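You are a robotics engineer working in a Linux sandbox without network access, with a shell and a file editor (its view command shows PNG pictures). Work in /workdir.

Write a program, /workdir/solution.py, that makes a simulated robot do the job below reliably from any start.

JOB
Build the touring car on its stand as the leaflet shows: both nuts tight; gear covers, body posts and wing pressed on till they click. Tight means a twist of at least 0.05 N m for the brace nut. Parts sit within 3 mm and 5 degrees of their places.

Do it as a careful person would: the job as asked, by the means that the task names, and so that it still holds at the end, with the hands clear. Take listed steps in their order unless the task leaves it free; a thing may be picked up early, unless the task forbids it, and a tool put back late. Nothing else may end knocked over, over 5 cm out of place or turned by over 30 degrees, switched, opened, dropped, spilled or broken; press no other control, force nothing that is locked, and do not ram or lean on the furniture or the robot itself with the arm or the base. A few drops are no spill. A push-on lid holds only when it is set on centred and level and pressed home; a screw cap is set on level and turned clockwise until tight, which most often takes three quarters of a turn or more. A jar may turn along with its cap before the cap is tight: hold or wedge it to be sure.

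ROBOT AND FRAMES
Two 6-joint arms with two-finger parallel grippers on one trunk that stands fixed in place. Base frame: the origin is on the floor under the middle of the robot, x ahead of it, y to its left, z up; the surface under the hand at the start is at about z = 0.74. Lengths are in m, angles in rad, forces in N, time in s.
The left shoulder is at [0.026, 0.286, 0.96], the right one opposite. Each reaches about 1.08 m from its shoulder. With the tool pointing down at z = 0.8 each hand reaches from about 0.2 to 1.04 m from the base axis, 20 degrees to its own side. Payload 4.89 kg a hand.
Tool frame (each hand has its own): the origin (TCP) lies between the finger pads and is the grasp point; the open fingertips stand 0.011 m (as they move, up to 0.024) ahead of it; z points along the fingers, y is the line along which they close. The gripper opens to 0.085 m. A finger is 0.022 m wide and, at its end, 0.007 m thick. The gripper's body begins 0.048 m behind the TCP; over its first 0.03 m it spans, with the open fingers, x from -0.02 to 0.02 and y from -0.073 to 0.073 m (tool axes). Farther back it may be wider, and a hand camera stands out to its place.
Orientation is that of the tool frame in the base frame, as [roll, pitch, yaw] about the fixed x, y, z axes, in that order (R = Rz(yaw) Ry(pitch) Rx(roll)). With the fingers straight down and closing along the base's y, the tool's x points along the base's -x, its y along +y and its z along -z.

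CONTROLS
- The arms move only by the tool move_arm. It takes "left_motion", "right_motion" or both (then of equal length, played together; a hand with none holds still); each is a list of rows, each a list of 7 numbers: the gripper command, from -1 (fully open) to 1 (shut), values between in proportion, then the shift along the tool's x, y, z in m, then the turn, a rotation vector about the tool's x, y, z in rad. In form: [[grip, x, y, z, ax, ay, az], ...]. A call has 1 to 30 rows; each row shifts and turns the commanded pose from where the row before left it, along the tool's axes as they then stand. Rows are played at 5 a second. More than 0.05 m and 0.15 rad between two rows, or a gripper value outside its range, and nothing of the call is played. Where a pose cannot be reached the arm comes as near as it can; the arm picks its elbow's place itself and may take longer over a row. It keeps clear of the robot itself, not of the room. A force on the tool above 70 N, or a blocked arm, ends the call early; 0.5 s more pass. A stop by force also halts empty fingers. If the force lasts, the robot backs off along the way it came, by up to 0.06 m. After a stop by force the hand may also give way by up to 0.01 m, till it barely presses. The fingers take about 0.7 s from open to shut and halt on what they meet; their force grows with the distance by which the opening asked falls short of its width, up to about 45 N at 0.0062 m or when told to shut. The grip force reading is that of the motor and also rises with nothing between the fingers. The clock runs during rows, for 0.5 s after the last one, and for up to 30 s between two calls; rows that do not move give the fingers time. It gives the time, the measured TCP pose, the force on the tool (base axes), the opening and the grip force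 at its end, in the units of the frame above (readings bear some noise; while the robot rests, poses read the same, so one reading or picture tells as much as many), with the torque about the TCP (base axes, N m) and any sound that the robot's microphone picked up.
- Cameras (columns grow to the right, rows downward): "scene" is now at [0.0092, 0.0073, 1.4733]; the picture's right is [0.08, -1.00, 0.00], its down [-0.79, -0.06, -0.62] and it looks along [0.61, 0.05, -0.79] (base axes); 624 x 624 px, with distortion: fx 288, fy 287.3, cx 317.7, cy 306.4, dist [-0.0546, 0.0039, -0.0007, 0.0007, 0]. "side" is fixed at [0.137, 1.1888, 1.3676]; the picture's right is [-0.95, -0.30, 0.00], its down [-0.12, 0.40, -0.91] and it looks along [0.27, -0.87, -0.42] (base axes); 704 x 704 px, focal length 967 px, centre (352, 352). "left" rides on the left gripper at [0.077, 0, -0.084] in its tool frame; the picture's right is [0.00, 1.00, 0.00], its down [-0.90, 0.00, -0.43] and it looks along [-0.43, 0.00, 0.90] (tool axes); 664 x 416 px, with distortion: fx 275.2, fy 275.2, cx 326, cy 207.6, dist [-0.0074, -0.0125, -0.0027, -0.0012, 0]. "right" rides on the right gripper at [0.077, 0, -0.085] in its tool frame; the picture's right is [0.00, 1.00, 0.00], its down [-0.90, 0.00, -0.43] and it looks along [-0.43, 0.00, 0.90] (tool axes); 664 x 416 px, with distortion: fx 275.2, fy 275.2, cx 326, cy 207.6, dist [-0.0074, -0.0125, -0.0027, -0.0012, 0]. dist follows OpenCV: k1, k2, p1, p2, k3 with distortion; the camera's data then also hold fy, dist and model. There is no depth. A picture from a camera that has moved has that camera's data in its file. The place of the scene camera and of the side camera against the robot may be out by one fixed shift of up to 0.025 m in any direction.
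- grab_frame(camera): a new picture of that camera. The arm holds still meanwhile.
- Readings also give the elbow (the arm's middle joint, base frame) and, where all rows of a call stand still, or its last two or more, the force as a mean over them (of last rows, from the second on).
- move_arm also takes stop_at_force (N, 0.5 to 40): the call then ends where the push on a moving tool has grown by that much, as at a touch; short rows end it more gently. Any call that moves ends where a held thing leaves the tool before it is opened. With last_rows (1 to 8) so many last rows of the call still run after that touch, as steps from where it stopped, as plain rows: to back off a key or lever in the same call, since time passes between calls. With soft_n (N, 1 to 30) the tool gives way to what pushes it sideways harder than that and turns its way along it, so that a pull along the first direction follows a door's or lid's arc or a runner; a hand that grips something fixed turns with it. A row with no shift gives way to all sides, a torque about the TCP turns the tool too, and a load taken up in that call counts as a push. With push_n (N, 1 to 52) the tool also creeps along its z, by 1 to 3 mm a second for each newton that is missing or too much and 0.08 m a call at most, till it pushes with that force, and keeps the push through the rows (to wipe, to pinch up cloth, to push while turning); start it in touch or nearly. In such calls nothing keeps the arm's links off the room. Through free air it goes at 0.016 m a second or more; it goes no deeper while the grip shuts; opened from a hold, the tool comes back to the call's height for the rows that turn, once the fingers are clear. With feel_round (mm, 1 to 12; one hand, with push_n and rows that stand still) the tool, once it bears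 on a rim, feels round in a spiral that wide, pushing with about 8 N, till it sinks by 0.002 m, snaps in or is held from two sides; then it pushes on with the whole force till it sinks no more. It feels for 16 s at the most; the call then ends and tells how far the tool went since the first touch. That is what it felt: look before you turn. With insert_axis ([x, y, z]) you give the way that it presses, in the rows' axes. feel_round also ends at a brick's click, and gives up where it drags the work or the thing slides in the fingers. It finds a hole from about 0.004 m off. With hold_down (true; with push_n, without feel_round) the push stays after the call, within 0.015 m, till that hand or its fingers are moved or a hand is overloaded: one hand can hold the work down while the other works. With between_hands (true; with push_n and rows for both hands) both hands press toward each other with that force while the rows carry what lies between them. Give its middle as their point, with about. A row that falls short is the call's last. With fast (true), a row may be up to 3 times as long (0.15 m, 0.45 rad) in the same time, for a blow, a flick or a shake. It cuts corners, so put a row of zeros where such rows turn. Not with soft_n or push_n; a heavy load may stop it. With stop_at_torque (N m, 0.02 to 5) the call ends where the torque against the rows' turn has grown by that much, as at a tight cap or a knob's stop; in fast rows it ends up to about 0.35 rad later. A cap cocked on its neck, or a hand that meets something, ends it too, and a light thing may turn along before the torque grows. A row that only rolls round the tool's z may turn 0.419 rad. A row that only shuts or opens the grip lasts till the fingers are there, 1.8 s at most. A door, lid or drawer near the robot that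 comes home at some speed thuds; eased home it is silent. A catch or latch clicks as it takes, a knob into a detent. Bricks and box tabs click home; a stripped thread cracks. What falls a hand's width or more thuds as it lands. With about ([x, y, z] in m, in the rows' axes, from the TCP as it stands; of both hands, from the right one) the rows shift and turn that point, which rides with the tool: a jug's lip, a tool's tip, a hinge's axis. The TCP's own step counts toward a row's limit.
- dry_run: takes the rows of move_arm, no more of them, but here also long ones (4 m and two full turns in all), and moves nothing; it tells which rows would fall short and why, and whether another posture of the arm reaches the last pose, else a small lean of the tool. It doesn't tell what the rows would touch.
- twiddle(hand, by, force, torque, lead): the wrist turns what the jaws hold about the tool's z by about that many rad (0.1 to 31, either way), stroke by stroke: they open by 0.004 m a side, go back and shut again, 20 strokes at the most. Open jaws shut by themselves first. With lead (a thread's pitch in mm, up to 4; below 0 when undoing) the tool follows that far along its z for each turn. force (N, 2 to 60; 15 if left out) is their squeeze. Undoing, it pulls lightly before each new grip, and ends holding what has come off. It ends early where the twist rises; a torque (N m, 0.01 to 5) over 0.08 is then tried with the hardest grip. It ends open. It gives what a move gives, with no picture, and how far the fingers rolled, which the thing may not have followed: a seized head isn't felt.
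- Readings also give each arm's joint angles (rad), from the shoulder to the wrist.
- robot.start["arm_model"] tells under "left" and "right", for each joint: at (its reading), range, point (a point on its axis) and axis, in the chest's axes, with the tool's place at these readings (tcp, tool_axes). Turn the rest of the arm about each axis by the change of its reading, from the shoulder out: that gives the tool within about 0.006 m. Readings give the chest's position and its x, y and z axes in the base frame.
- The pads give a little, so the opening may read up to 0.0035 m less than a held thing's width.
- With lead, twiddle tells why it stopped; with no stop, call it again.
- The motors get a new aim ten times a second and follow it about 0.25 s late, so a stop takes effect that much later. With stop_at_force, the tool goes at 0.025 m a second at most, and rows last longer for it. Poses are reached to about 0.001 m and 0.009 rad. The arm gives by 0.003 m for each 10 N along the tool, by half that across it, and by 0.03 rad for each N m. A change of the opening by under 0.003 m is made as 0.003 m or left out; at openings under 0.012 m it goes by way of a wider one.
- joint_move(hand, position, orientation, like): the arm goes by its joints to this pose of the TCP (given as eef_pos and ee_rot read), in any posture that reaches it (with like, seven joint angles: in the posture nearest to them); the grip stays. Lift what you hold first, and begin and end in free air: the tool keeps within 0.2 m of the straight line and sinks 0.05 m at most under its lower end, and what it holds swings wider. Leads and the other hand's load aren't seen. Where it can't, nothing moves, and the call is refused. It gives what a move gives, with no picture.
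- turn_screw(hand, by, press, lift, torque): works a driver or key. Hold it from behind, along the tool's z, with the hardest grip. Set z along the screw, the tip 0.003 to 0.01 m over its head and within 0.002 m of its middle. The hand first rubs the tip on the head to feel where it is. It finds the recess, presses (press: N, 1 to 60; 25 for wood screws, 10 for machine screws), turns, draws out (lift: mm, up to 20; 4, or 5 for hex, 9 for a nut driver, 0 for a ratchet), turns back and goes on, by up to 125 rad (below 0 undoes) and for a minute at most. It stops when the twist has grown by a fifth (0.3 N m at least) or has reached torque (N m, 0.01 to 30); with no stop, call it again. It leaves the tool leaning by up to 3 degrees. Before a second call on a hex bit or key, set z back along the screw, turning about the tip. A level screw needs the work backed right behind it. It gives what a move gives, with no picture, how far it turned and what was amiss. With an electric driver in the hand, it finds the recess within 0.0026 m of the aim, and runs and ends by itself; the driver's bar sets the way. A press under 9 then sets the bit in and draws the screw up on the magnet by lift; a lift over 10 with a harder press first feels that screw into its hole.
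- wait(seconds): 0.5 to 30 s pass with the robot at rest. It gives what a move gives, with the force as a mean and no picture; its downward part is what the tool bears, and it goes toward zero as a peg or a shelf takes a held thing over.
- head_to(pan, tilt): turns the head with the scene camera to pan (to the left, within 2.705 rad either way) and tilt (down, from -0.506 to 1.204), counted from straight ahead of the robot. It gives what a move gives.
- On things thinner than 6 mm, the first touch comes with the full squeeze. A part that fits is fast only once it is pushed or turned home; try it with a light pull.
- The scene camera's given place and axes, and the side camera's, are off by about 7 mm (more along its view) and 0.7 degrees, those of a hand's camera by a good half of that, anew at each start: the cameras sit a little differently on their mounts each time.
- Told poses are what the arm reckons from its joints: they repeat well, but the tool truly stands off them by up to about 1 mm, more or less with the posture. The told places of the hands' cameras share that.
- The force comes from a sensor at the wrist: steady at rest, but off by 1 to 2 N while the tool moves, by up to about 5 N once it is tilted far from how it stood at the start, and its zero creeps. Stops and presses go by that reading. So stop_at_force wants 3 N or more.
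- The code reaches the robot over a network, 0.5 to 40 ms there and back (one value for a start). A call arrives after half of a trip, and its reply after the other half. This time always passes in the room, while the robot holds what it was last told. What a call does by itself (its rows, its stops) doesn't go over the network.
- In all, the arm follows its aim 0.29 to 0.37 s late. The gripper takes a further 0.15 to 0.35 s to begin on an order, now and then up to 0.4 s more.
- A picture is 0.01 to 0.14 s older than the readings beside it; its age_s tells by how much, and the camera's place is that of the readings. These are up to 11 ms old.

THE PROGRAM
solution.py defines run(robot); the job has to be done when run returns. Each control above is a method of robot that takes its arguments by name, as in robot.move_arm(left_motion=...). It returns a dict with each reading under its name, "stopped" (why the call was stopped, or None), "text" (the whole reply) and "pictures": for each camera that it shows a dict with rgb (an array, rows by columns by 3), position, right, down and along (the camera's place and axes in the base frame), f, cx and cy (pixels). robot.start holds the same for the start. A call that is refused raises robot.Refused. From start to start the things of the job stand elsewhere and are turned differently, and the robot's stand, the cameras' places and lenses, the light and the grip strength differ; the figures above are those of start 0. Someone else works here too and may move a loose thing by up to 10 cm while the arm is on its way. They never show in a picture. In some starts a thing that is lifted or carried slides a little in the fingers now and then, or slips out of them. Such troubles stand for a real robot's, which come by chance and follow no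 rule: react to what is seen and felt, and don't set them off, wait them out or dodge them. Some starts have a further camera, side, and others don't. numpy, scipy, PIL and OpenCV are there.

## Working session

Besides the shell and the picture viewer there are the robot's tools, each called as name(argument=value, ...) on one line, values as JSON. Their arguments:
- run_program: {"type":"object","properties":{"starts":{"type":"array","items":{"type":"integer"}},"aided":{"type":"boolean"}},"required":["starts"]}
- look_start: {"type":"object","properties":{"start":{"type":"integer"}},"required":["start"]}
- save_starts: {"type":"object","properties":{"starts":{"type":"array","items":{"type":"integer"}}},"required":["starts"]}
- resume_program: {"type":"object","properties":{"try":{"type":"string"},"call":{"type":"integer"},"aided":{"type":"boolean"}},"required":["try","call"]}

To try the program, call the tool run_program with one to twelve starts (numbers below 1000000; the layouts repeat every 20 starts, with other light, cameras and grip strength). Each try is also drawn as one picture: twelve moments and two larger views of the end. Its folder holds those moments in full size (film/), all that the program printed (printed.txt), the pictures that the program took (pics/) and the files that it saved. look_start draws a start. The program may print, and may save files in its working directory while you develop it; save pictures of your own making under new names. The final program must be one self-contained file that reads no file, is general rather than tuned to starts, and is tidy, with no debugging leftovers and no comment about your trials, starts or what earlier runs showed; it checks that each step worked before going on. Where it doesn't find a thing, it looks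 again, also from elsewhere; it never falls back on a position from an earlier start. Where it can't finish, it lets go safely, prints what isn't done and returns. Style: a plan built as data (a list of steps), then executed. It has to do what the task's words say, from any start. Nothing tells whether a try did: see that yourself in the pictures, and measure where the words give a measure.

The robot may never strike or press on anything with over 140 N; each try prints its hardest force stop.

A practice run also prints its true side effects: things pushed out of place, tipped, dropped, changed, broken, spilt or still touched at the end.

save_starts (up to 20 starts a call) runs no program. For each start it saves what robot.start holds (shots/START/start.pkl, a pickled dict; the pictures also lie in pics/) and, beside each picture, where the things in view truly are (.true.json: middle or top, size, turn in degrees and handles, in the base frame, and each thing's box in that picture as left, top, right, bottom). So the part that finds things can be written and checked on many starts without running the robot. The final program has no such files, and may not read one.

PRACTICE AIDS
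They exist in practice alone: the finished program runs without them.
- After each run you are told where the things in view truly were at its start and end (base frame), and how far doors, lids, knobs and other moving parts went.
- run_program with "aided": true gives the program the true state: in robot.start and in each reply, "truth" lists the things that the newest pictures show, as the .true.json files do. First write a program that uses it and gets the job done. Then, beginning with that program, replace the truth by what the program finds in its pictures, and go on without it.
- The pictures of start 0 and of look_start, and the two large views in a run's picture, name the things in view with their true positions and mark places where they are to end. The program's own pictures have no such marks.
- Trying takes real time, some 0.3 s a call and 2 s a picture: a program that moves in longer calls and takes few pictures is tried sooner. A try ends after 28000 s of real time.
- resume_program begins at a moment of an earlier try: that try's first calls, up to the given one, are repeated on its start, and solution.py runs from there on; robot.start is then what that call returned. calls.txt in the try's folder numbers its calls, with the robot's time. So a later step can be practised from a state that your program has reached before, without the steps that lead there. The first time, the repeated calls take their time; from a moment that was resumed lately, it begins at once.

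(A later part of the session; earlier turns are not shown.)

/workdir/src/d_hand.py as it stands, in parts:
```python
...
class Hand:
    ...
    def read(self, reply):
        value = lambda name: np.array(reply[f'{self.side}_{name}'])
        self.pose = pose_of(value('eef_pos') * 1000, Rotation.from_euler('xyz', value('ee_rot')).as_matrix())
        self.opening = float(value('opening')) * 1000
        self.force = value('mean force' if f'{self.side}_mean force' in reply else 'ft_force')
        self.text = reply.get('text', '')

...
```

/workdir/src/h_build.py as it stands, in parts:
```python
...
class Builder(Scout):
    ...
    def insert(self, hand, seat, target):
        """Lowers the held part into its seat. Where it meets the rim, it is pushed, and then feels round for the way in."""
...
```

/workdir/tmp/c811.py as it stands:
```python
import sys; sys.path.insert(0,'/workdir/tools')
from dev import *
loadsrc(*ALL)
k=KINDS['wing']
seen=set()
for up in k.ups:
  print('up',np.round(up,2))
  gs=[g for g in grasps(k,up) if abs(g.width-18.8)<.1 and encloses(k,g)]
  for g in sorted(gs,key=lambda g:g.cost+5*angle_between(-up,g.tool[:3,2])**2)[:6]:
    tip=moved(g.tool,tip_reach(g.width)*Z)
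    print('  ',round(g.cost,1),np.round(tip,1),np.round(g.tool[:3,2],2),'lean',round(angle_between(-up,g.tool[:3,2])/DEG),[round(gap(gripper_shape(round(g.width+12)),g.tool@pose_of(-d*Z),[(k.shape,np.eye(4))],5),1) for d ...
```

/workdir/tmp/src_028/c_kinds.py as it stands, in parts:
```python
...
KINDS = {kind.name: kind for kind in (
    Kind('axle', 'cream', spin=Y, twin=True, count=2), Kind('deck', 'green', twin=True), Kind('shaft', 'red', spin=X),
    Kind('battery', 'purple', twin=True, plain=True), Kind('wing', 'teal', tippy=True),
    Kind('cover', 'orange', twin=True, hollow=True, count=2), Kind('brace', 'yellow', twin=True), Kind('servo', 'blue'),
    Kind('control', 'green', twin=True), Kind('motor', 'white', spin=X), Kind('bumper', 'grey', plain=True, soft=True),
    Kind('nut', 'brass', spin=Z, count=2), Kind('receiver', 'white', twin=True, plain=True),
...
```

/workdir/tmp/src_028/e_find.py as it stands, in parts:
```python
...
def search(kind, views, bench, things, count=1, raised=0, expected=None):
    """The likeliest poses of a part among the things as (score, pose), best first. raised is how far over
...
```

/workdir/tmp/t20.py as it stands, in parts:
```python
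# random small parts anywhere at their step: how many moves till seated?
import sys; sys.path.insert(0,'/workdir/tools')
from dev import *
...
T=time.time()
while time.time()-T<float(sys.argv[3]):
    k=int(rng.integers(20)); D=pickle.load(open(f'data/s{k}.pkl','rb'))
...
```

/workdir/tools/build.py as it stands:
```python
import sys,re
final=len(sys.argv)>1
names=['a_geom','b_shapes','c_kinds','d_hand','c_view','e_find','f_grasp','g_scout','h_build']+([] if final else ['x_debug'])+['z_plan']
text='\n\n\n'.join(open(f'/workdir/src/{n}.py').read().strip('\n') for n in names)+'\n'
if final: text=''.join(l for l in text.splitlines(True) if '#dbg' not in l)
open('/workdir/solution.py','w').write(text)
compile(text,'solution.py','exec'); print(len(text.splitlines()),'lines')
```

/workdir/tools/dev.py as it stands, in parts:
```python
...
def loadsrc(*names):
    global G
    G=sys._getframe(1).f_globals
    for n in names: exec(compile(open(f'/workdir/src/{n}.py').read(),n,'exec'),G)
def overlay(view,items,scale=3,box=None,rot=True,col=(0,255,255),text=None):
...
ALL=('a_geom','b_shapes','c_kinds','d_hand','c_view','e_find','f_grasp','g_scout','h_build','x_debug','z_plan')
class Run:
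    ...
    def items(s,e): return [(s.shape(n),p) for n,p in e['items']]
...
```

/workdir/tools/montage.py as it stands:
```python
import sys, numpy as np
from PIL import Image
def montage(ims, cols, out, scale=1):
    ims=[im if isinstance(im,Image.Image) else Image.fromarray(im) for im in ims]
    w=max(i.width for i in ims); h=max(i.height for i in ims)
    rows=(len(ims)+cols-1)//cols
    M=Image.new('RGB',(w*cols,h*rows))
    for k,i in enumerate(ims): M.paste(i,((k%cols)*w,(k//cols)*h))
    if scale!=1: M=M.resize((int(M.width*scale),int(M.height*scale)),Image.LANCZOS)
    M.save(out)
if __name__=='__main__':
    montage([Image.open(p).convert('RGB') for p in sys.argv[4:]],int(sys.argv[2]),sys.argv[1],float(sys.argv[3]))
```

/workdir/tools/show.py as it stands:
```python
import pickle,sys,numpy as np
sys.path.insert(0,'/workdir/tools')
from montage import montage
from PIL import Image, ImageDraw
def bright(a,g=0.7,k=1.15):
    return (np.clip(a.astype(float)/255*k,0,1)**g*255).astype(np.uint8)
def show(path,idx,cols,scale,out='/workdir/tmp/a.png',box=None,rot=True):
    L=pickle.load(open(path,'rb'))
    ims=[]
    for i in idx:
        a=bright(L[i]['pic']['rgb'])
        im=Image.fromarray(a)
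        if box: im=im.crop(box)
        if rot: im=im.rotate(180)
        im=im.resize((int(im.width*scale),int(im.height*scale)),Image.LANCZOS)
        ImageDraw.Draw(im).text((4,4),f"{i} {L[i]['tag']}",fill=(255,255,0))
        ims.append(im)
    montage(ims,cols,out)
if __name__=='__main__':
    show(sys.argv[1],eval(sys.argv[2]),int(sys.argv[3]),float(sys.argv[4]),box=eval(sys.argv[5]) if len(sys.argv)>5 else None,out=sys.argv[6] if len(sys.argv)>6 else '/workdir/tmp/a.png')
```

```bash
cd /workdir; OMP_NUM_THREADS=1 python tmp/c811.py | sed 's/np.float64//g' | cut -c1-130 | grep -A3 "^up" | grep -v "^--" | grep -A3 "1. -0. -0\|-0.76\|1. -0.  0\|0. 0. 1"; sed -i 's#/workdir/src/{n}#{os.environ.get("SRC","/workdir/src")}/{n}#; s#f'"'"'{os.environ.get("SRC","/workdir/src")}/{n}.py'"'"'#os.environ.get("SRC","/workdir/src")+f"/{n}.py"#' tools/dev.py; sed -i '1s/^/import os\n/' tools/dev.py; sed -n 8,14p tools/dev.py; sed -i 's/^while time.time()-T<float(sys.argv\[3\]):/for _ in range(int(sys.argv[3])):/' tmp/t20.py; (SRC=/workdir/tmp/src_028 OMP_NUM_THREADS=1 timeout 540 python tmp/t20.py wing 3 60 > tmp/t20a.txt 2>&1 &); OMP_NUM_THREADS=1 timeout 540 python tmp/t20.py wing 3 60 > tmp/t20b.txt 2>&1; sleep 20; cat tmp/t20a.txt; echo; cat tmp/t20b.txt
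```

```text
up [0. 0. 1.]
up [-1. -0. -0.]
   2.6 [8.5 0.  8.3] [0.97 0.   0.26] lean 15 [5, 5, 5, 5, 5, 5]
   2.6 [4.6 0.  7.3] [0.97 0.   0.26] lean 15 [5, 5, 5, 5, 5, 5]
   2.7 [1.7 0.  6.5] [0.97 0.   0.26] lean 15 [5, 5, 5, 5, 5, 5]
--
up [ 1. -0.  0.]
   2.6 [-7.1  0.   4.2] [-0.97  0.   -0.26] lean 15 [(4.5), (4.9), (4.9), (4.9), (5.0), (4.9)]
   2.7 [-3.3  0.   5.2] [-0.97  0.   -0.26] lean 15 [(4.9), (5.0), (4.9), (5.0), (4.9), (4.9)]
   2.7 [-0.4  0.   6. ] [-0.97  0.   -0.26] lean 15 [(4.9), (5.0), (4.9), (4.9), (4.9), (4.9)]
--
up [-0.76  0.    0.65]
   4.8 [ 3.1  0.  -4.8] [ 0.87  0.   -0.5 ] lean 11 [(3.9), (3.8), (3.4), (3.6), (4.3), (3.1)]
   4.8 [-0.4  0.  -2.8] [ 0.87  0.   -0.5 ] lean 11 [(3.4), (4.1), (3.6), (4.3), (3.7), (3.6)]
   5.0 [-3.   0.  -1.3] [ 0.87  0.   -0.5 ] lean 11 [(3.4), (4.2), (3.5), (4.2), (3.8), (4.9)]
np.set_printoptions(precision=2,suppress=True,linewidth=170)
G={}
def loadsrc(*names):
    global G
    G=sys._getframe(1).f_globals
    for n in names: exec(compile(open(os.environ.get("SRC","/workdir/src")+f"/{n}.py").read(),n,'exec'),G)
def overlay(view,items,scale=3,box=None,rot=True,col=(0,255,255),text=None):
16 [-308. -108.] [ 1. -0.  0.]  [ -18. -161.]180 [ -52. -189.]90 [ 335. -130.]49 seat
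19 [-223.  -39.] [ 1. -0.  0.]  [  18. -161.]180 [  52. -189.]90 [ 335. -130.]49 seat
14 [  -4. -216.] [ 0.2 -0.  -1. ]  [ -10. -189.]180 [ -25. -199.]90 [ 335. -130.]49 seat
6 [141. -64.] [ 0.2 -0.  -1. ]  [ -31. -179.]180 [ -18. -168.]180 [ -25. -206.]90 [ 335. -130.]49 seat
8 [ 236. -108.] [ 1. -0.  0.]  [  -3. -186.]180 [  52. -189.]90 [ 335. -130.]49 seat
8 [-167.   50.] [ 0.2 -0.  -1. ]  [  17. -158.]180 [  14. -192.]180 [  14. -220.]90 [ 335. -130.]49 seat
18 [   9. -142.] [ 0.2 -0.  -1. ]  [  11. -192.]180 [  11. -213.]90 [ 335. -130.]49 seat
8 [307. -15.] [ 1. -0.  0.]  [  17. -158.]180 [  11. -199.]180 [  11. -213.]90 [ 335. -130.]49 seat
19 [ -23. -165.] [ 0.2 -0.  -1. ]  [  14. -192.]180 [  11. -213.]90 [ 335. -130.]49 seat
18 [19. 82.] [ 0.2 -0.  -1. ]  [  11. -192.]180 [  14. -220.]90 [ 335. -130.]49 seat
9 [ 185. -157.] [ 1. -0.  0.]  [ -18. -161.]180 [ -17. -206.]90 [ 335. -130.]49 seat
wing Counter({1: 24, 0: 21, 3: 8, 2: 4, 4: 3})

16 [-308. -108.] [ 1. -0.  0.]  [ -18. -161.]180 [ -52. -189.]90 [ 335. -130.]49 seat
19 [-223.  -39.] [ 1. -0.  0.]  [  18. -161.]180 [  52. -189.]90 [ 335. -130.]49 seat
14 [  -4. -216.] [ 0.2 -0.  -1. ]  [ -10. -189.]180 [ -25. -199.]90 [ 335. -130.]49 seat
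6 [141. -64.] [ 0.2 -0.  -1. ]  [ -31. -179.]180 [ -18. -168.]180 [ -25. -206.]90 [ 335. -130.]49 seat
8 [ 236. -108.] [ 1. -0.  0.]  [  -3. -186.]180 [  52. -189.]90 [ 335. -130.]49 seat
8 [-167.   50.] [ 0.2 -0.  -1. ]  [  17. -158.]180 [  14. -192.]180 [  14. -220.]90 [ 335. -130.]49 seat
18 [   9. -142.] [ 0.2 -0.  -1. ]  [  11. -192.]180 [  11. -213.]90 [ 335. -130.]49 seat
8 [307. -15.] [ 1. -0.  0.]  [  17. -158.]180 [  11. -199.]180 [  11. -213.]90 [ 335. -130.]49 seat
19 [ -23. -165.] [ 0.2 -0.  -1. ]  [  14. -192.]180 [  11. -213.]90 [ 335. -130.]49 seat
18 [19. 82.] [ 0.2 -0.  -1. ]  [  11. -192.]180 [  14. -220.]90 [ 335. -130.]49 seat
9 [ 185. -157.] [ 1. -0.  0.]  [ -18. -161.]180 [ -17. -206.]90 [ 335. -130.]49 seat
wing Counter({1: 24, 0: 21, 3: 8, 2: 4, 4: 3})
```

```bash
cd /workdir; cat > tmp/both.sh <<'E'
for k in servo bumper cover control brace motor receiver post nut; do OMP_NUM_THREADS=1 python tmp/t20.py $k 5 22 | tail -1; done
E
(SRC=/workdir/tmp/src_028 timeout 1500 bash tmp/both.sh > tmp/t20a.txt 2>&1 &); timeout 1500 bash tmp/both.sh > tmp/t20b.txt 2>&1; sleep 15; cat tmp/t20a.txt; echo; cat tmp/t20b.txt
```

```text
servo Counter({1: 15, 2: 5, 0: 1, 'none': 1})
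bumper Counter({7: 11, 'none': 6, 0: 3, 1: 2})
cover Counter({1: 11, 2: 8, 0: 2, 'none': 1})
control Counter({2: 10, 1: 8, 0: 3, 'none': 1})
brace Counter({'none': 14, 1: 5, 0: 3})
motor Counter({1: 10, 2: 10, 0: 2})
receiver Counter({1: 8, 2: 6, 0: 6, 'none': 2})
post Counter({0: 6, 2: 5, 1: 5, 'none': 4, 4: 1, 3: 1})
nut Counter({1: 7, 'none': 6, 0: 5, 2: 4})

servo Counter({1: 15, 2: 5, 0: 1, 'none': 1})
bumper Counter({7: 11, 'none': 6, 0: 3, 1: 2})
cover Counter({1: 11, 2: 8, 0: 2, 'none': 1})
control Counter({2: 10, 1: 8, 0: 3, 'none': 1})
brace Counter({'none': 14, 1: 5, 0: 3})
motor Counter({1: 10, 2: 10, 0: 2})
receiver Counter({1: 8, 2: 6, 0: 6, 'none': 2})
post Counter({0: 6, 2: 5, 1: 5, 'none': 4, 4: 1, 3: 1})
nut Counter({1: 7, 'none': 6, 0: 5, 2: 4})
```

```bash
cd /workdir; (OMP_NUM_THREADS=1 timeout 500 python tmp/t20.py bumper 5 22 > tmp/t20a.txt 2>&1 &); OMP_NUM_THREADS=1 timeout 500 python tmp/t20.py brace 5 22 > tmp/t20b.txt 2>&1; sleep 45; cut -c1-170 tmp/t20a.txt; cut -c1-170 tmp/t20b.txt; python - <<'E'
import sys; sys.path.insert(0,'/workdir/tools')
from dev import *
loadsrc(*ALL)
for k in KINDS.values(): print(k.name,[list(np.round(u,2)+0.) for u in k.ups].__repr__().replace('np.float64','').replace('(','').replace(')',''))
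E
```

```text
13 [-339. -126.] [ 1.  -0.1 -0. ]  [  22. -195.]90 [  36. -161.]90 [  22. -195.]90 [  20. -175.]90 [  20. -175.]90 [  36. -161.]90 [  36. -161.]90 [  22. -195.]90
13 [-334.  -66.] [ 0.  0. -1.]  NONE
5 [301.  45.] [ 0.  0. -1.]  NONE
15 [-379.  -84.] [1.  0.1 0. ]  [  -6. -189.]90 [  -6. -189.]90 [ -14. -197.]90 [ -20. -183.]90 [   6. -162.]90 [   6. -162.]90 [ -20. -202.]90 [  -8. -188.]90
18 [-267.  -16.] [ 1.  -0.1 -0. ]  [  34. -169.]90 [  14. -188.]90 [  14. -188.]90 [  14. -188.]90 [  22. -188.]90 [  22. -188.]90 [  20. -154.]90 [  36. -196.]90
15 [   5. -177.] [1.  0.1 0. ]  [  -6. -189.]90 [   6. -162.]90 [ -20. -202.]90 [ -20. -183.]90 [   6. -162.]90 [ -14. -188.]90 [ -20. -202.]90 [ -20. -202.]90
0 [-315.   36.] [ 1.  -0.1 -0. ]  [  34. -169.]90 [  14. -188.]90 [  34. -169.]90 [  36. -196.]90 [  34. -169.]90 [  22. -188.]90 [   8. -197.]90 [  34. -169.]90
7 [183. -24.] [ 1.  -0.1 -0. ]  NONE
12 [-211.  -36.] [ 1.  -0.1 -0. ]  [  -6. -189.]90 [ -14. -204.]90 [ -14. -204.]90 [ -20. -183.]90 [ -22. -175.]90 [ -14. -204.]90 [   6. -162.]90 [ -14. -204.]90
3 [ 264. -120.] [ 1.  -0.1 -0. ]  [  34. -169.]90 [  34. -169.]90 [  22. -195.]90 [  36. -154.]90 [  36. -154.]90 [  36. -154.]90 [  20. -154.]90 [  22. -195.]90
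11 [ 348. -149.] [ 1.  -0.1 -0. ]  [  34. -169.]90 [  36. -154.]90 [  20. -154.]90 [  36. -154.]90 [  20. -154.]90 [  14. -188.]90 [  20. -154.]90 [  20. -209.]90
8 [-131.   86.] [ 0.  0. -1.]  NONE
16 [-260. -118.] [ 0.  0. -1.]  NONE
3 [ 250. -211.] [ 0.  0. -1.]  NONE
19 [ 277. -162.] [ 1.  -0.1 -0. ]  [  14. -188.]90 [  36. -161.]90 [  36. -161.]90 [  36. -161.]90 [  36. -161.]90 [  34. -169.]90 [  34. -169.]90 [  22. -195.]90
8 [-378. -192.] [1.  0.1 0. ]  [  22. -195.]90 [  36. -161.]90 [  34. -169.]90 [  36. -161.]90 [  14. -197.]90 [  14. -197.]90 [  22. -195.]90 [  20. -175.]90
6 [296. -92.] [-1.  0.  0.]  [ -36. -181.]90 [ -20. -175.]90 [ -48. -169.]90 [ -20. -175.]90 [ -28. -204.]90 [ -36. -181.]90 [ -20. -175.]90 [ -36. -181.]90
bumper Counter({7: 11, 'none': 6, 0: 3, 1: 2})
13 [-339. -126.] [-0.   0.9 -0.4]  NONE
8 [-49.  81.] [-0.   0.9 -0.4]  NONE
15 [-82. -87.] [-0. -0. -1.]  NONE
10 [ 283. -254.] [-0. -0. -1.]  NONE
15 [-200. -255.] [-0.   0.9 -0.4]  NONE
13 [332. -65.] [-0.   0.9 -0.4]  NONE
6 [133. -21.] [-0. -0. -1.]  NONE
16 [170.  23.] [0. 0. 1.]  NONE
3 [ 322. -145.] [-0.   0.9 -0.4]  NONE
6 [-299.   43.] [-0.   0.9 -0.4]  NONE
8 [-336. -259.] [-0.   0.9 -0.4]  NONE
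12 [325.  51.] [-0.   0.9 -0.4]  NONE
6 [127.  41.] [-0.   0.9 -0.4]  NONE
0 [-350. -208.] [-0. -0. -1.]  NONE
brace Counter({'none': 14, 1: 5, 0: 3})
axle [[0.0, 0.0, 1.0], [0.0, 1.0, 0.0], [0.0, -1.0, 0.0]]
deck [[0.0, 0.0, 1.0], [0.0, 0.86, -0.51], [0.0, 0.0, -1.0]]
shaft [[0.0, 0.0, 1.0], [1.0, 0.0, 0.0], [-1.0, 0.0, 0.0]]
battery [[0.0, 0.0, 1.0], [0.0, 1.0, 0.0], [-1.0, 0.0, 0.0], [0.0, 0.0, -1.0]]
wing [[0.0, 0.0, 1.0], [-1.0, 0.0, 0.0], [0.0, 1.0, 0.0], [0.0, 0.41, 0.91], [0.18, 0.0, -0.98], [1.0, 0.0, 0.0], [0.0, -1.0, 0.0], [0.0, -0.41, 0.91], [-0.76, 0.0, 0.65]]
cover [[0.0, 0.0, 1.0], [1.0, 0.0, 0.0], [0.0, 1.0, 0.0], [0.0, 0.0, -1.0]]
brace [[0.0, 0.0, 1.0], [0.0, 0.94, -0.35], [0.0, 0.0, -1.0]]
servo [[0.0, 0.0, 1.0], [0.0, -0.24, -0.97], [-1.0, 0.0, 0.0], [0.97, 0.0, 0.24], [0.47, 0.88, 0.0], [0.0, 1.0, 0.0], [0.0, -1.0, 0.0]]
control [[0.0, 0.0, 1.0], [0.0, 0.0, -1.0], [0.0, 1.0, 0.0], [-1.0, 0.0, 0.0]]
motor [[0.0, 0.0, 1.0], [1.0, 0.0, 0.0], [-1.0, 0.0, 0.0]]
bumper [[0.0, 0.0, 1.0], [-1.0, 0.0, 0.0], [0.99, -0.13, 0.0], [0.99, 0.13, 0.0], [0.0, 0.0, -1.0]]
nut [[0.0, 0.0, 1.0], [-0.7, 0.09, 0.71], [0.99, 0.13, 0.0], [0.0, 0.0, -1.0]]
receiver [[0.0, 0.0, 1.0], [0.0, 1.0, 0.0], [-1.0, 0.0, 0.0], [0.0, 0.0, -1.0]]
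post [[0.0, 0.0, 1.0], [0.61, 0.79, 0.0], [0.0, 0.0, -1.0]]
```

```bash
cd /workdir; python - <<'E'
import glob,re,collections
st=collections.defaultdict(list); n=0
for f in sorted(glob.glob('runs/0*/notes.txt')):
    L=open(f).read().split('\n'); n+=1
    for i,l in enumerate(L):
        m=re.search(r'the (\w+) slipped',l)
        if m:
            thud='thud' in L[i-1]
            for l2 in L[i+1:i+30]:
                m2=re.search(r'located '+m[1]+r' (\S+) \(\[(.*?)\] (\d+)',l2)
                if m2: st[m[1]].append(m2[3]+'T'*thud); break
            else: st[m[1]].append('?')
print(n)
for k,v in st.items(): print(k,v)
E
```

```text
94
battery ['1', '90', '1']
nut ['0', '90', '45', '55', '176', '180', '90']
axle ['2', '1', '4', '0', '0']
wing ['92T', '170', '49', '170']
shaft ['9', '4']
cover ['9']
post ['0T', '90', '90', '90T']
bumper ['?', '2', '?', '?', '?', '4T', '0', '0', '2T']
servo ['3', '2', '2', '0', '2']
motor ['0', '0T', '7', '0', '3']
control ['0']
deck ['0']
```

```bash
cd /workdir; python tools/build.py final; python tmp/unused.py; wc -l solution.py; sed -n 1,32p solution.py; grep -n -i "open(\|pickle\|truth\|#dbg\|note(\|keep(" solution.py; grep -n "#" solution.py | grep -v "# ---" | cut -c1-150; tail -22 solution.py; cp solution.py tmp/solution_final.py
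```

```text
2107 lines
once: ['run', '__call__']
attr never read: set()
undefined: set()
longest 124 0
[]
2107 solution.py
"""Builds the touring car on its stand, in the leaflet's order.

The chassis and the parts are found by fitting models of them to the pictures of the hand cameras. Each part is
measured from near by, turned upright if need be, seated by feel and then checked by sight. The steps are in PLAN.
"""
import collections
import functools
import itertools
import math
from dataclasses import dataclass

import cv2
import numpy as np
from scipy.optimize import least_squares
from scipy.spatial import ConvexHull, KDTree
from scipy.spatial.transform import Rotation

# ---------------------------------------------------------------------------
# Poses are 4 x 4 matrices; lengths are in mm, angles in rad.
# ---------------------------------------------------------------------------

X, Y, Z = np.eye(3)
DEG = math.pi / 180


def unit(v):
    return v / np.linalg.norm(v, axis=-1, keepdims=True)


def cross(a, b):
    return np.array([a[1] * b[2] - a[2] * b[1], a[2] * b[0] - a[0] * b[2], a[0] * b[1] - a[1] * b[0]])

19:# Poses are 4 x 4 matrices; lengths are in mm, angles in rad.
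90:# Shapes: unions of convex solids
97:    traced: bool = True  # its edges show well in pictures
267:# The kit. The car's frame lies on the mat under the chassis: x to the rear, z up.
338:ROOM = Shape([MAT, box((-900, 1500), (-700, 400), (-60, -8), 'green', traced=False),  # table
339:              prism([(122, -8), (240, 208), (340, -8)], 0, (-168, 168), 'white'),  # leaflet
340:              box((-900, 1500), (380, 500), (-8, 900), 'white', traced=False),  # wall
341:              box((-400, 400), (200, 380), (480, 900), 'grey', traced=False),  # shelf
342:              box((545, 1500), (-60, 380), (-8, 70), 'grey', traced=False),  # the next table's things
519:# The arms
735:# Pictures, and fitting a shape to the edges in them
743:# Each colour's palest and deepest tint against the mat's (log red/green, log blue/green), how far a pixel may
744:# stray to the side of these, and the range of its log brightness.
944:# Finding parts by their colours
1202:# The chassis, and the true places of the cameras
1260:# Choosing how to take a part and where to bring it
1263:# Where the pads can bear on each part: the axis they close along and the box between them.
1281:APPROACH = 26  # how far from a part the hand takes its last look
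1282:STEEPEST = 56 * DEG  # the tool's greatest lean
1283:WARINESS = 2.5  # the cost of each earlier failure at a pose
1284:CHANCE = np.random.default_rng(0)  # varies how a part is laid down from one attempt to the next
1542:# Getting about the bench and looking at it
1546:LOOKOUTS = [(730, 0, 0), (680, 100, -25), (680, -100, 25), (800, 0, 20), (600, 0, -20)]  # x, y, bearing
1547:CALIBRATION_VIEWS = [(0, -10, 40), (0, 40, 40), (-90, 38, 0), (-90, -5, 0), (90, -5, 0), (90, 38, 0)]  # bearing, slant, y
1548:SURVEY_SPOTS = [(30, 110), (-90, 110), (-210, 110), (-210, 320), (-90, 320), (30, 320)]  # from the chassis
1745:# Building
1750:NUT_TORQUE = 0.1  # N m
1751:NUT_TURN = 25  # a nut can't be tight before it has turned this far
2070:# The leaflet
    Step('body posts', [Seat('post', (x, 0, 65.7), entry=8.8, proud=1.4, push=5) for x in (-131, 131)],
         spots=((-131, 97.7, 0), (131, 97.7, 0))),
    Step('wing', [Seat('wing', (152.2, 0, 51), entry=11, proud=2, push=5)], spots=((-95, 65.7, 0), (155, 80.7, 8))),
    Step('bumper', [Seat('bumper', (-151.5, 0, 22), entry=17.6, push=5, slack=10.5, dodge=(-6, 0))]),
]


def run(robot):
    """Executes the plan; whatever stops it, the hands let go and are taken clear."""
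    builder, to_do = Builder(robot), list(PLAN)
    try:
        builder.take_stock()
        while to_do:
            builder.carry_out(to_do[0])
            to_do.pop(0)
        print('The car is built.')
    except Exception as trouble:
        print(f'Stopped: {trouble}. Not done: {", ".join(step.title for step in to_do)}.')
    try:
        builder.leave()
    except Exception as trouble:
        print(f'The hands could not be taken clear: {trouble}.')
```

run_program(starts=[900,901,904,906,909,910,913,916,918,919])

```text
start 900: the program ran to its end; ended at 1864 s after 807 calls; force stops 0; side effects: none; picture: runs/029_start900/film.png
truly, at the start (base frame, m): drive battery middle [0.435, 0.382, 0.757], turned -90.0 degrees; battery brace middle [0.408, 0.295, 0.759], turned 144.0 degrees; receiver middle [0.573, 0.195, 0.756], turned -167.0 degrees; steering servo middle [0.455, 0.095, 0.764], turned -114.0 degrees; speed control middle [0.413, 0.142, 0.758], turned 163.0 degrees; drive motor middle [0.434, -0.041, 0.765], turned -90.0 degrees; wheel axle middle [0.632, 0.333, 0.778], turned -90.0 degrees; wheel axle middle [0.632, -0.151, 0.778], turned -90.0 degrees; drive shaft middle [0.434, -0.176, 0.769], turned -90.0 degrees; top deck middle [0.502, 0.092, 0.762], turned -90.0 degrees; foam bumper middle [0.499, 0.324, 0.756], turned 0.0 degrees; brace nut middle [0.352, 0.43, 0.748], turned -33.0 degrees; brace nut middle [0.668, -0.321, 0.746], turned -15.0 degrees; gear cover middle [0.508, 0.421, 0.755], turned -62.0 degrees; gear cover middle [0.612, -0.294, 0.751], turned -163.0 degrees; body post middle [0.657, 0.453, 0.754], turned 172.0 degrees
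truly, at the end (base frame, m): drive battery middle [0.596, 0.078, 0.779], turned 90.0 degrees; battery brace middle [0.597, 0.078, 0.795], turned 90.0 degrees; receiver middle [0.597, 0.148, 0.778], turned 90.0 degrees; steering servo middle [0.665, 0.151, 0.786], turned -90.0 degrees; speed control middle [0.665, 0.108, 0.78], turned -90.0 degrees; drive motor middle [0.658, 0.057, 0.79], turned -90.0 degrees; wheel axle middle [0.633, 0.192, 0.79], turned -90.0 degrees; wheel axle middle [0.632, -0.009, 0.79], turned -90.0 degrees; drive shaft middle [0.632, 0.092, 0.79], turned -90.0 degrees; top deck middle [0.632, 0.092, 0.817], turned 90.0 degrees; foam bumper middle [0.633, 0.246, 0.778], turned -89.0 degrees; brace nut middle [0.597, 0.124, 0.799], turned 62.0 degrees; brace nut middle [0.597, 0.032, 0.799], turned -160.0 degrees; gear cover middle [0.632, 0.192, 0.801], turned -90.0 degrees; gear cover middle [0.631, -0.008, 0.801], turned 89.0 degrees; body post middle [0.633, 0.223, 0.83], turned 123.0 degrees
The car is built.

start 901: the program ran to its end; ended at 1996 s after 875 calls; force stops 0; side effects: none; picture: runs/029_start901/film.png
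truly, at the start (base frame, m): drive battery middle [0.535, 0.182, 0.757], turned -90.0 degrees; battery brace middle [0.505, 0.079, 0.757], turned 174.0 degrees; receiver middle [0.666, -0.043, 0.756], turned 162.0 degrees; steering servo middle [0.544, -0.116, 0.764], turned 77.0 degrees; speed control middle [0.55, -0.169, 0.758], turned 148.0 degrees; drive motor middle [0.534, -0.241, 0.765], turned -90.0 degrees; wheel axle middle [0.732, 0.133, 0.778], turned -90.0 degrees; wheel axle middle [0.732, -0.351, 0.778], turned -90.0 degrees; drive shaft middle [0.534, -0.376, 0.769], turned -90.0 degrees; top deck middle [0.602, -0.108, 0.762], turned -90.0 degrees; foam bumper middle [0.6, 0.124, 0.756], turned 0.0 degrees; brace nut middle [0.476, 0.129, 0.746], turned -18.0 degrees; brace nut middle [0.598, -0.526, 0.746], turned 50.0 degrees; gear cover middle [0.837, 0.264, 0.751], turned -178.0 degrees; gear cover middle [0.662, -0.485, 0.752], turned -159.0 degrees; body post middle [0.637, 0.245, 0.754], turned 155.0 degrees
truly, at the end (base frame, m): drive battery middle [0.697, -0.124, 0.779], turned 91.0 degrees; battery brace middle [0.697, -0.124, 0.795], turned 91.0 degrees; receiver middle [0.696, -0.053, 0.778], turned -89.0 degrees; steering servo middle [0.764, -0.049, 0.786], turned -90.0 degrees; speed control middle [0.765, -0.091, 0.78], turned -89.0 degrees; drive motor middle [0.759, -0.143, 0.79], turned -89.0 degrees; wheel axle middle [0.731, -0.009, 0.79], turned -89.0 degrees; wheel axle middle [0.733, -0.209, 0.79], turned -89.0 degrees; drive shaft middle [0.732, -0.109, 0.79], turned -90.0 degrees; top deck middle [0.732, -0.109, 0.817], turned 91.0 degrees; foam bumper middle [0.73, 0.045, 0.778], turned -89.0 degrees; brace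 nut middle [0.697, -0.077, 0.799], turned 93.0 degrees; brace nut middle [0.698, -0.169, 0.799], turned -131.0 degrees; gear cover middle [0.731, -0.009, 0.801], turned 91.0 degrees; gear cover middle [0.733, -0.209, 0.801], turned -89.0 degrees; body post middle [0.73, 0.022, 0.83], turned 75.0 degrees
Trying again: the left hand met something on its way down.
The car is built.

start 904: the program ran to its end; ended at 1774 s after 768 calls; force stops 0; side effects: none; picture: runs/029_start904/film.png
truly, at the start (base frame, m): drive battery middle [0.43, 0.264, 0.757], turned 96.0 degrees; battery brace middle [0.435, 0.157, 0.762], turned -90.0 degrees; receiver middle [0.59, -0.16, 0.756], turned 175.0 degrees; steering servo middle [0.547, -0.133, 0.764], turned -38.0 degrees; speed control middle [0.428, -0.037, 0.758], turned 6.0 degrees; drive motor middle [0.434, -0.141, 0.765], turned -90.0 degrees; wheel axle middle [0.632, 0.233, 0.778], turned -90.0 degrees; wheel axle middle [0.632, -0.251, 0.778], turned -90.0 degrees; drive shaft middle [0.434, -0.276, 0.769], turned -90.0 degrees; top deck middle [0.502, -0.008, 0.762], turned -90.0 degrees; foam bumper middle [0.5, 0.224, 0.756], turned 0.0 degrees; brace nut middle [0.504, 0.32, 0.754], turned 123.0 degrees; brace nut middle [0.511, -0.322, 0.754], turned 110.0 degrees; gear cover middle [0.682, 0.314, 0.755], turned -90.0 degrees; gear cover middle [0.689, -0.37, 0.755], turned -102.0 degrees; body post middle [0.589, 0.334, 0.754], turned -176.0 degrees
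truly, at the end (base frame, m): drive battery middle [0.597, -0.023, 0.779], turned -90.0 degrees; battery brace middle [0.597, -0.023, 0.795], turned 90.0 degrees; receiver middle [0.597, 0.047, 0.778], turned -91.0 degrees; steering servo middle [0.665, 0.05, 0.786], turned -90.0 degrees; speed control middle [0.665, 0.007, 0.78], turned 90.0 degrees; drive motor middle [0.658, -0.044, 0.79], turned -90.0 degrees; wheel axle middle [0.632, 0.091, 0.79], turned -90.0 degrees; wheel axle middle [0.631, -0.109, 0.79], turned -90.0 degrees; drive shaft middle [0.632, -0.008, 0.79], turned -90.0 degrees; top deck middle [0.632, -0.009, 0.817], turned 90.0 degrees; foam bumper middle [0.633, 0.146, 0.778], turned -90.0 degrees; brace nut middle [0.597, 0.023, 0.799], turned 159.0 degrees; brace nut middle [0.597, -0.069, 0.799], turned -108.0 degrees; gear cover middle [0.632, 0.091, 0.801], turned -90.0 degrees; gear cover middle [0.632, -0.109, 0.801], turned 90.0 degrees; body post middle [0.632, 0.122, 0.83], turned -9.0 degrees
The car is built.

start 906: the program ran to its end; ended at 2030 s after 881 calls; force stops 0; side effects: none; picture: runs/029_start906/film.png
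truly, at the start (base frame, m): drive battery middle [0.485, 0.232, 0.757], turned -90.0 degrees; battery brace middle [0.485, 0.107, 0.762], turned -90.0 degrees; receiver middle [0.624, 0.083, 0.756], turned 77.0 degrees; steering servo middle [0.457, -0.042, 0.764], turned 39.0 degrees; speed control middle [0.508, -0.125, 0.758], turned -146.0 degrees; drive motor middle [0.484, -0.191, 0.765], turned -90.0 degrees; wheel axle middle [0.682, 0.183, 0.778], turned -90.0 degrees; wheel axle middle [0.682, -0.301, 0.778], turned -90.0 degrees; drive shaft middle [0.484, -0.326, 0.769], turned -90.0 degrees; top deck middle [0.552, -0.058, 0.762], turned -90.0 degrees; foam bumper middle [0.55, 0.174, 0.756], turned 0.0 degrees; brace nut middle [0.433, 0.321, 0.746], turned -22.0 degrees; brace nut middle [0.688, -0.431, 0.748], turned 80.0 degrees; gear cover middle [0.791, 0.269, 0.752], turned 115.0 degrees; gear cover middle [0.743, -0.371, 0.755], turned 8.0 degrees; body post middle [0.419, 0.247, 0.746], turned -168.0 degrees
truly, at the end (base frame, m): drive battery middle [0.647, -0.071, 0.779], turned 90.0 degrees; battery brace middle [0.648, -0.071, 0.795], turned 90.0 degrees; receiver middle [0.646, -0.001, 0.778], turned 90.0 degrees; steering servo middle [0.714, 0.003, 0.786], turned -90.0 degrees; speed control middle [0.715, -0.039, 0.78], turned -90.0 degrees; drive motor middle [0.709, -0.091, 0.79], turned -90.0 degrees; wheel axle middle [0.681, 0.043, 0.79], turned -90.0 degrees; wheel axle middle [0.684, -0.157, 0.79], turned -90.0 degrees; drive shaft middle [0.682, -0.056, 0.79], turned -90.0 degrees; top deck middle [0.682, -0.056, 0.817], turned 90.0 degrees; foam bumper middle [0.681, 0.098, 0.778], turned -89.0 degrees; brace nut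 middle [0.648, -0.117, 0.799], turned 44.0 degrees; brace nut middle [0.647, -0.025, 0.799], turned 94.0 degrees; gear cover middle [0.681, 0.044, 0.801], turned -90.0 degrees; gear cover middle [0.683, -0.156, 0.801], turned -89.0 degrees; body post middle [0.681, 0.075, 0.83], turned 169.0 degrees
Trying again: the control slipped out of the fingers.
Trying again: the cover slipped out of the fingers.
The car is built.

start 909: the program ran to its end; ended at 2209 s after 941 calls; force stops 0; side effects: none; picture: runs/029_start909/film.png
truly, at the start (base frame, m): drive battery middle [0.646, 0.311, 0.757], turned -110.0 degrees; battery brace middle [0.62, 0.09, 0.759], turned 58.0 degrees; receiver middle [0.777, 0.119, 0.756], turned 21.0 degrees; steering servo middle [0.747, -0.073, 0.764], turned -161.0 degrees; speed control middle [0.659, -0.055, 0.758], turned -116.0 degrees; drive motor middle [0.634, -0.141, 0.765], turned -90.0 degrees; wheel axle middle [0.832, 0.233, 0.778], turned -90.0 degrees; wheel axle middle [0.832, -0.251, 0.778], turned -90.0 degrees; drive shaft middle [0.634, -0.276, 0.769], turned -90.0 degrees; top deck middle [0.702, -0.008, 0.762], turned -90.0 degrees; foam bumper middle [0.7, 0.224, 0.756], turned 0.0 degrees; brace nut middle [0.812, 0.369, 0.746], turned -22.0 degrees; brace nut middle [0.741, -0.382, 0.748], turned -154.0 degrees; gear cover middle [0.882, 0.314, 0.755], turned -90.0 degrees; gear cover middle [0.803, -0.324, 0.755], turned -176.0 degrees; body post middle [0.922, 0.316, 0.754], turned -90.0 degrees
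truly, at the end (base frame, m): drive battery middle [0.796, -0.023, 0.779], turned 90.0 degrees; battery brace middle [0.797, -0.023, 0.795], turned -90.0 degrees; receiver middle [0.797, 0.048, 0.778], turned 91.0 degrees; steering servo middle [0.864, 0.052, 0.786], turned -90.0 degrees; speed control middle [0.865, 0.009, 0.78], turned -90.0 degrees; drive motor middle [0.858, -0.043, 0.79], turned -90.0 degrees; wheel axle middle [0.831, 0.092, 0.79], turned 90.0 degrees; wheel axle middle [0.832, -0.109, 0.79], turned -90.0 degrees; drive shaft middle [0.832, -0.009, 0.79], turned -90.0 degrees; top deck middle [0.831, -0.008, 0.817], turned -90.0 degrees; foam bumper middle [0.831, 0.147, 0.778], turned -90.0 degrees; brace nut middle [0.797, 0.024, 0.799], turned -75.0 degrees; brace nut middle [0.797, -0.068, 0.799], turned -49.0 degrees; gear cover middle [0.831, 0.092, 0.801], turned -90.0 degrees; gear cover middle [0.832, -0.108, 0.801], turned -90.0 degrees; body post middle [0.831, 0.123, 0.83], turned 12.0 degrees
Trying again: the servo is no longer where it was.
Trying again: the cover slipped out of the fingers.
The car is built.

start 910: the program ran to its end; ended at 1997 s after 817 calls; force stops 0; side effects: none; picture: runs/029_start910/film.png
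truly, at the start (base frame, m): drive battery middle [0.585, 0.232, 0.757], turned -90.0 degrees; battery brace middle [0.587, 0.037, 0.759], turned 74.0 degrees; receiver middle [0.69, -0.038, 0.756], turned -10.0 degrees; steering servo middle [0.702, 0.065, 0.764], turned 173.0 degrees; speed control middle [0.576, -0.064, 0.758], turned 82.0 degrees; drive motor middle [0.584, -0.191, 0.765], turned -90.0 degrees; wheel axle middle [0.782, 0.183, 0.778], turned -90.0 degrees; wheel axle middle [0.782, -0.301, 0.778], turned -90.0 degrees; drive shaft middle [0.584, -0.326, 0.769], turned -90.0 degrees; top deck middle [0.652, -0.058, 0.762], turned -90.0 degrees; foam bumper middle [0.682, 0.26, 0.756], turned 112.0 degrees; brace nut middle [0.521, 0.149, 0.746], turned 50.0 degrees; brace nut middle [0.796, -0.476, 0.746], turned 147.0 degrees; gear cover middle [0.892, 0.308, 0.751], turned 81.0 degrees; gear cover middle [0.727, -0.483, 0.747], turned -88.0 degrees; body post middle [0.715, 0.325, 0.747], turned -17.0 degrees
truly, at the end (base frame, m): drive battery middle [0.747, -0.073, 0.779], turned 90.0 degrees; battery brace middle [0.748, -0.074, 0.795], turned -90.0 degrees; receiver middle [0.747, -0.003, 0.778], turned 90.0 degrees; steering servo middle [0.815, 0.001, 0.786], turned -88.0 degrees; speed control middle [0.816, -0.042, 0.78], turned 90.0 degrees; drive motor middle [0.809, -0.093, 0.79], turned -90.0 degrees; wheel axle middle [0.781, 0.041, 0.79], turned -90.0 degrees; wheel axle middle [0.782, -0.159, 0.79], turned -90.0 degrees; drive shaft middle [0.783, -0.059, 0.79], turned -90.0 degrees; top deck middle [0.783, -0.059, 0.817], turned 90.0 degrees; foam bumper middle [0.782, 0.096, 0.778], turned -90.0 degrees; brace nut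 middle [0.747, -0.027, 0.799], turned 86.0 degrees; brace nut middle [0.748, -0.119, 0.799], turned -36.0 degrees; gear cover middle [0.782, 0.041, 0.801], turned 90.0 degrees; gear cover middle [0.783, -0.159, 0.801], turned 90.0 degrees; body post middle [0.782, 0.072, 0.83], turned -172.0 degrees
Trying again: the left hand met something on its way down.
The car is built.

start 913: the program ran to its end; ended at 646 s after 254 calls; force stops 0; side effects: none; picture: runs/029_start913/film.png
truly, at the start (base frame, m): drive battery middle [0.535, 0.332, 0.757], turned -90.0 degrees; battery brace middle [0.535, 0.207, 0.762], turned -90.0 degrees; receiver middle [0.745, 0.218, 0.756], turned 157.0 degrees; steering servo middle [0.507, 0.053, 0.764], turned 114.0 degrees; speed control middle [0.562, 0.055, 0.758], turned 7.0 degrees; drive motor middle [0.534, -0.091, 0.765], turned -90.0 degrees; wheel axle middle [0.732, 0.283, 0.778], turned -90.0 degrees; wheel axle middle [0.732, -0.201, 0.778], turned -90.0 degrees; drive shaft middle [0.534, -0.226, 0.769], turned -90.0 degrees; top deck middle [0.602, 0.042, 0.762], turned -90.0 degrees; foam bumper middle [0.599, 0.274, 0.756], turned 0.0 degrees; brace nut middle [0.77, 0.444, 0.746], turned 173.0 degrees; brace nut middle [0.787, -0.357, 0.746], turned -7.0 degrees; gear cover middle [0.835, 0.391, 0.752], turned 74.0 degrees; gear cover middle [0.723, -0.269, 0.755], turned -2.0 degrees; body post middle [0.465, 0.2, 0.747], turned 43.0 degrees
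truly, at the end (base frame, m): drive battery middle [0.697, 0.028, 0.779], turned 90.0 degrees; battery brace middle [0.698, 0.028, 0.795], turned 90.0 degrees; receiver middle [0.745, 0.218, 0.756], turned 157.0 degrees; steering servo middle [0.507, 0.053, 0.764], turned 114.0 degrees; speed control middle [0.562, 0.055, 0.758], turned 7.0 degrees; drive motor middle [0.534, -0.091, 0.765], turned -90.0 degrees; wheel axle middle [0.739, 0.284, 0.778], turned -91.0 degrees; wheel axle middle [0.732, -0.201, 0.778], turned -90.0 degrees; drive shaft middle [0.534, -0.226, 0.769], turned -90.0 degrees; top deck middle [0.602, 0.042, 0.762], turned -90.0 degrees; foam bumper middle [0.599, 0.274, 0.756], turned 0.0 degrees; brace nut middle [0.793, 0.319, 0.756], turned 130.0 degrees; brace nut middle [0.787, -0.357, 0.746], turned -7.0 degrees; gear cover middle [0.835, 0.391, 0.752], turned 74.0 degrees; gear cover middle [0.723, -0.269, 0.755], turned -2.0 degrees; body post middle [0.465, 0.2, 0.747], turned 43.0 degrees
Trying again: the nut slipped out of the fingers.
Trying again: the nut slipped out of the fingers.
Trying again: the fingers can not get at the nut.
Trying again: the fingers can not get at the nut.
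Trying again: the fingers can not get at the nut.
Trying again: the fingers can not get at the nut.
Trying again: the fingers can not get at the nut.
Trying again: the fingers can not get at the nut.
Trying again: the fingers can not get at the nut.
Trying again: the fingers can not get at the nut.
Trying again: the fingers can not get at the nut.
Trying again: the fingers can not get at the nut.
Trying again: the fingers can not get at the nut.
Trying again: the fingers can not get at the nut.
Trying again: the fingers can not get at the nut.
Trying again: the fingers can not get at the nut.
Stopped: it has failed too often. Not done: brace nuts, speed control, steering servo, receiver, motor, axles, drive shaft, gear covers, top deck, body posts, wing, bumper.

start 916: the program ran to its end; ended at 1905 s after 811 calls; force stops 0; side effects: none; picture: runs/029_start916/film.png
truly, at the start (base frame, m): drive battery middle [0.485, 0.182, 0.757], turned -90.0 degrees; battery brace middle [0.459, 0.048, 0.758], turned 153.0 degrees; receiver middle [0.757, -0.11, 0.756], turned -153.0 degrees; steering servo middle [0.462, -0.093, 0.764], turned 80.0 degrees; speed control middle [0.731, 0.085, 0.758], turned -7.0 degrees; drive motor middle [0.484, -0.241, 0.765], turned -90.0 degrees; wheel axle middle [0.673, 0.229, 0.778], turned -89.0 degrees; wheel axle middle [0.731, -0.375, 0.778], turned -2.0 degrees; drive shaft middle [0.485, -0.376, 0.769], turned -90.0 degrees; top deck middle [0.552, -0.108, 0.762], turned -90.0 degrees; foam bumper middle [0.549, 0.124, 0.756], turned 0.0 degrees; brace nut middle [0.534, 0.249, 0.754], turned 101.0 degrees; brace nut middle [0.581, -0.484, 0.746], turned 30.0 degrees; gear cover middle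 [0.786, 0.237, 0.753], turned -165.0 degrees; gear cover middle [0.654, -0.497, 0.751], turned 93.0 degrees; body post middle [0.479, 0.246, 0.754], turned 70.0 degrees
truly, at the end (base frame, m): drive battery middle [0.647, -0.124, 0.779], turned 90.0 degrees; battery brace middle [0.648, -0.123, 0.795], turned -90.0 degrees; receiver middle [0.647, -0.053, 0.778], turned 90.0 degrees; steering servo middle [0.715, -0.05, 0.786], turned -90.0 degrees; speed control middle [0.715, -0.092, 0.78], turned 90.0 degrees; drive motor middle [0.709, -0.144, 0.79], turned -90.0 degrees; wheel axle middle [0.682, -0.008, 0.79], turned -90.0 degrees; wheel axle middle [0.682, -0.21, 0.79], turned -90.0 degrees; drive shaft middle [0.682, -0.109, 0.79], turned -90.0 degrees; top deck middle [0.682, -0.109, 0.817], turned 90.0 degrees; foam bumper middle [0.682, 0.046, 0.778], turned -91.0 degrees; brace nut middle [0.647, -0.077, 0.799], turned -76.0 degrees; brace nut middle [0.647, -0.169, 0.799], turned 174.0 degrees; gear cover middle [0.682, -0.009, 0.801], turned -90.0 degrees; gear cover middle [0.682, -0.209, 0.801], turned -90.0 degrees; body post middle [0.682, 0.022, 0.83], turned 155.0 degrees
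The car is built.

start 918: the program ran to its end; ended at 2227 s after 973 calls; force stops 0; side effects: none; picture: runs/029_start918/film.png
truly, at the start (base frame, m): drive battery middle [0.435, 0.382, 0.757], turned -90.0 degrees; battery brace middle [0.411, 0.232, 0.754], turned 53.0 degrees; receiver middle [0.588, -0.068, 0.756], turned -49.0 degrees; steering servo middle [0.546, 0.14, 0.764], turned -103.0 degrees; speed control middle [0.435, 0.04, 0.758], turned -90.0 degrees; drive motor middle [0.434, -0.041, 0.765], turned -90.0 degrees; wheel axle middle [0.632, 0.333, 0.778], turned -90.0 degrees; wheel axle middle [0.632, -0.151, 0.778], turned -90.0 degrees; drive shaft middle [0.434, -0.176, 0.769], turned -90.0 degrees; top deck middle [0.502, 0.092, 0.762], turned -90.0 degrees; foam bumper middle [0.5, 0.324, 0.756], turned 0.0 degrees; brace nut middle [0.387, 0.465, 0.746], turned 73.0 degrees; brace nut middle [0.677, -0.318, 0.746], turned -128.0 degrees; gear cover middle [0.642, 0.433, 0.755], turned 53.0 degrees; gear cover middle [0.472, -0.309, 0.747], turned -7.0 degrees; body post middle [0.541, 0.438, 0.754], turned 101.0 degrees
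truly, at the end (base frame, m): drive battery middle [0.597, 0.076, 0.779], turned 91.0 degrees; battery brace middle [0.597, 0.075, 0.795], turned 90.0 degrees; receiver middle [0.597, 0.147, 0.778], turned -90.0 degrees; steering servo middle [0.664, 0.15, 0.786], turned -90.0 degrees; speed control middle [0.664, 0.108, 0.78], turned -90.0 degrees; drive motor middle [0.659, 0.056, 0.79], turned -89.0 degrees; wheel axle middle [0.631, 0.19, 0.79], turned -89.0 degrees; wheel axle middle [0.633, -0.01, 0.79], turned -90.0 degrees; drive shaft middle [0.632, 0.091, 0.79], turned -90.0 degrees; top deck middle [0.633, 0.09, 0.817], turned 91.0 degrees; foam bumper middle [0.631, 0.245, 0.778], turned -89.0 degrees; brace nut middle [0.597, 0.122, 0.799], turned -83.0 degrees; brace nut middle [0.598, 0.03, 0.799], turned 79.0 degrees; gear cover middle [0.631, 0.19, 0.801], turned -89.0 degrees; gear cover middle [0.633, -0.01, 0.801], turned -90.0 degrees; body post middle [0.631, 0.221, 0.83], turned 147.0 degrees
Trying again: the nut slipped out of the fingers.
Trying again: the shaft slipped out of the fingers.
Trying again: the shaft is no longer where it was.
Trying again: the cover slipped out of the fingers.
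The car is built.

start 919: the program ran to its end; ended at 2256 s after 963 calls; force stops 0; side effects: none; picture: runs/029_start919/film.png
truly, at the start (base frame, m): drive battery middle [0.478, 0.32, 0.757], turned 97.0 degrees; battery brace middle [0.593, -0.027, 0.754], turned 79.0 degrees; receiver middle [0.672, 0.218, 0.756], turned -170.0 degrees; steering servo middle [0.476, 0.217, 0.764], turned -41.0 degrees; speed control middle [0.46, 0.119, 0.758], turned -9.0 degrees; drive motor middle [0.486, -0.091, 0.765], turned -90.0 degrees; wheel axle middle [0.682, 0.283, 0.778], turned -90.0 degrees; wheel axle middle [0.699, -0.2, 0.778], turned -90.0 degrees; drive shaft middle [0.484, -0.226, 0.769], turned -90.0 degrees; top deck middle [0.552, 0.042, 0.762], turned -90.0 degrees; foam bumper middle [0.55, 0.322, 0.756], turned 152.0 degrees; brace nut middle [0.427, 0.322, 0.746], turned -27.0 degrees; brace nut middle [0.616, -0.376, 0.746], turned -169.0 degrees; gear cover middle [0.677, 0.411, 0.754], turned 177.0 degrees; gear cover middle [0.744, -0.35, 0.751], turned 125.0 degrees; body post middle [0.741, 0.419, 0.746], turned 76.0 degrees
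truly, at the end (base frame, m): drive battery middle [0.648, 0.028, 0.779], turned -90.0 degrees; battery brace middle [0.647, 0.027, 0.795], turned -90.0 degrees; receiver middle [0.648, 0.097, 0.778], turned 90.0 degrees; steering servo middle [0.715, 0.101, 0.786], turned -90.0 degrees; speed control middle [0.715, 0.058, 0.78], turned 90.0 degrees; drive motor middle [0.71, 0.007, 0.79], turned -90.0 degrees; wheel axle middle [0.683, 0.141, 0.79], turned -90.0 degrees; wheel axle middle [0.683, -0.059, 0.79], turned -90.0 degrees; drive shaft middle [0.683, 0.042, 0.79], turned -90.0 degrees; top deck middle [0.683, 0.041, 0.817], turned 90.0 degrees; foam bumper middle [0.682, 0.196, 0.778], turned -89.0 degrees; brace nut middle [0.647, 0.073, 0.799], turned 77.0 degrees; brace nut middle [0.648, -0.019, 0.799], turned 36.0 degrees; gear cover middle [0.682, 0.141, 0.801], turned -90.0 degrees; gear cover middle [0.683, -0.059, 0.801], turned 90.0 degrees; body post middle [0.682, 0.172, 0.83], turned -70.0 degrees
Trying again: the right hand met something on its way down.
Trying again: the right hand met something on its way down.
The car is built.
```

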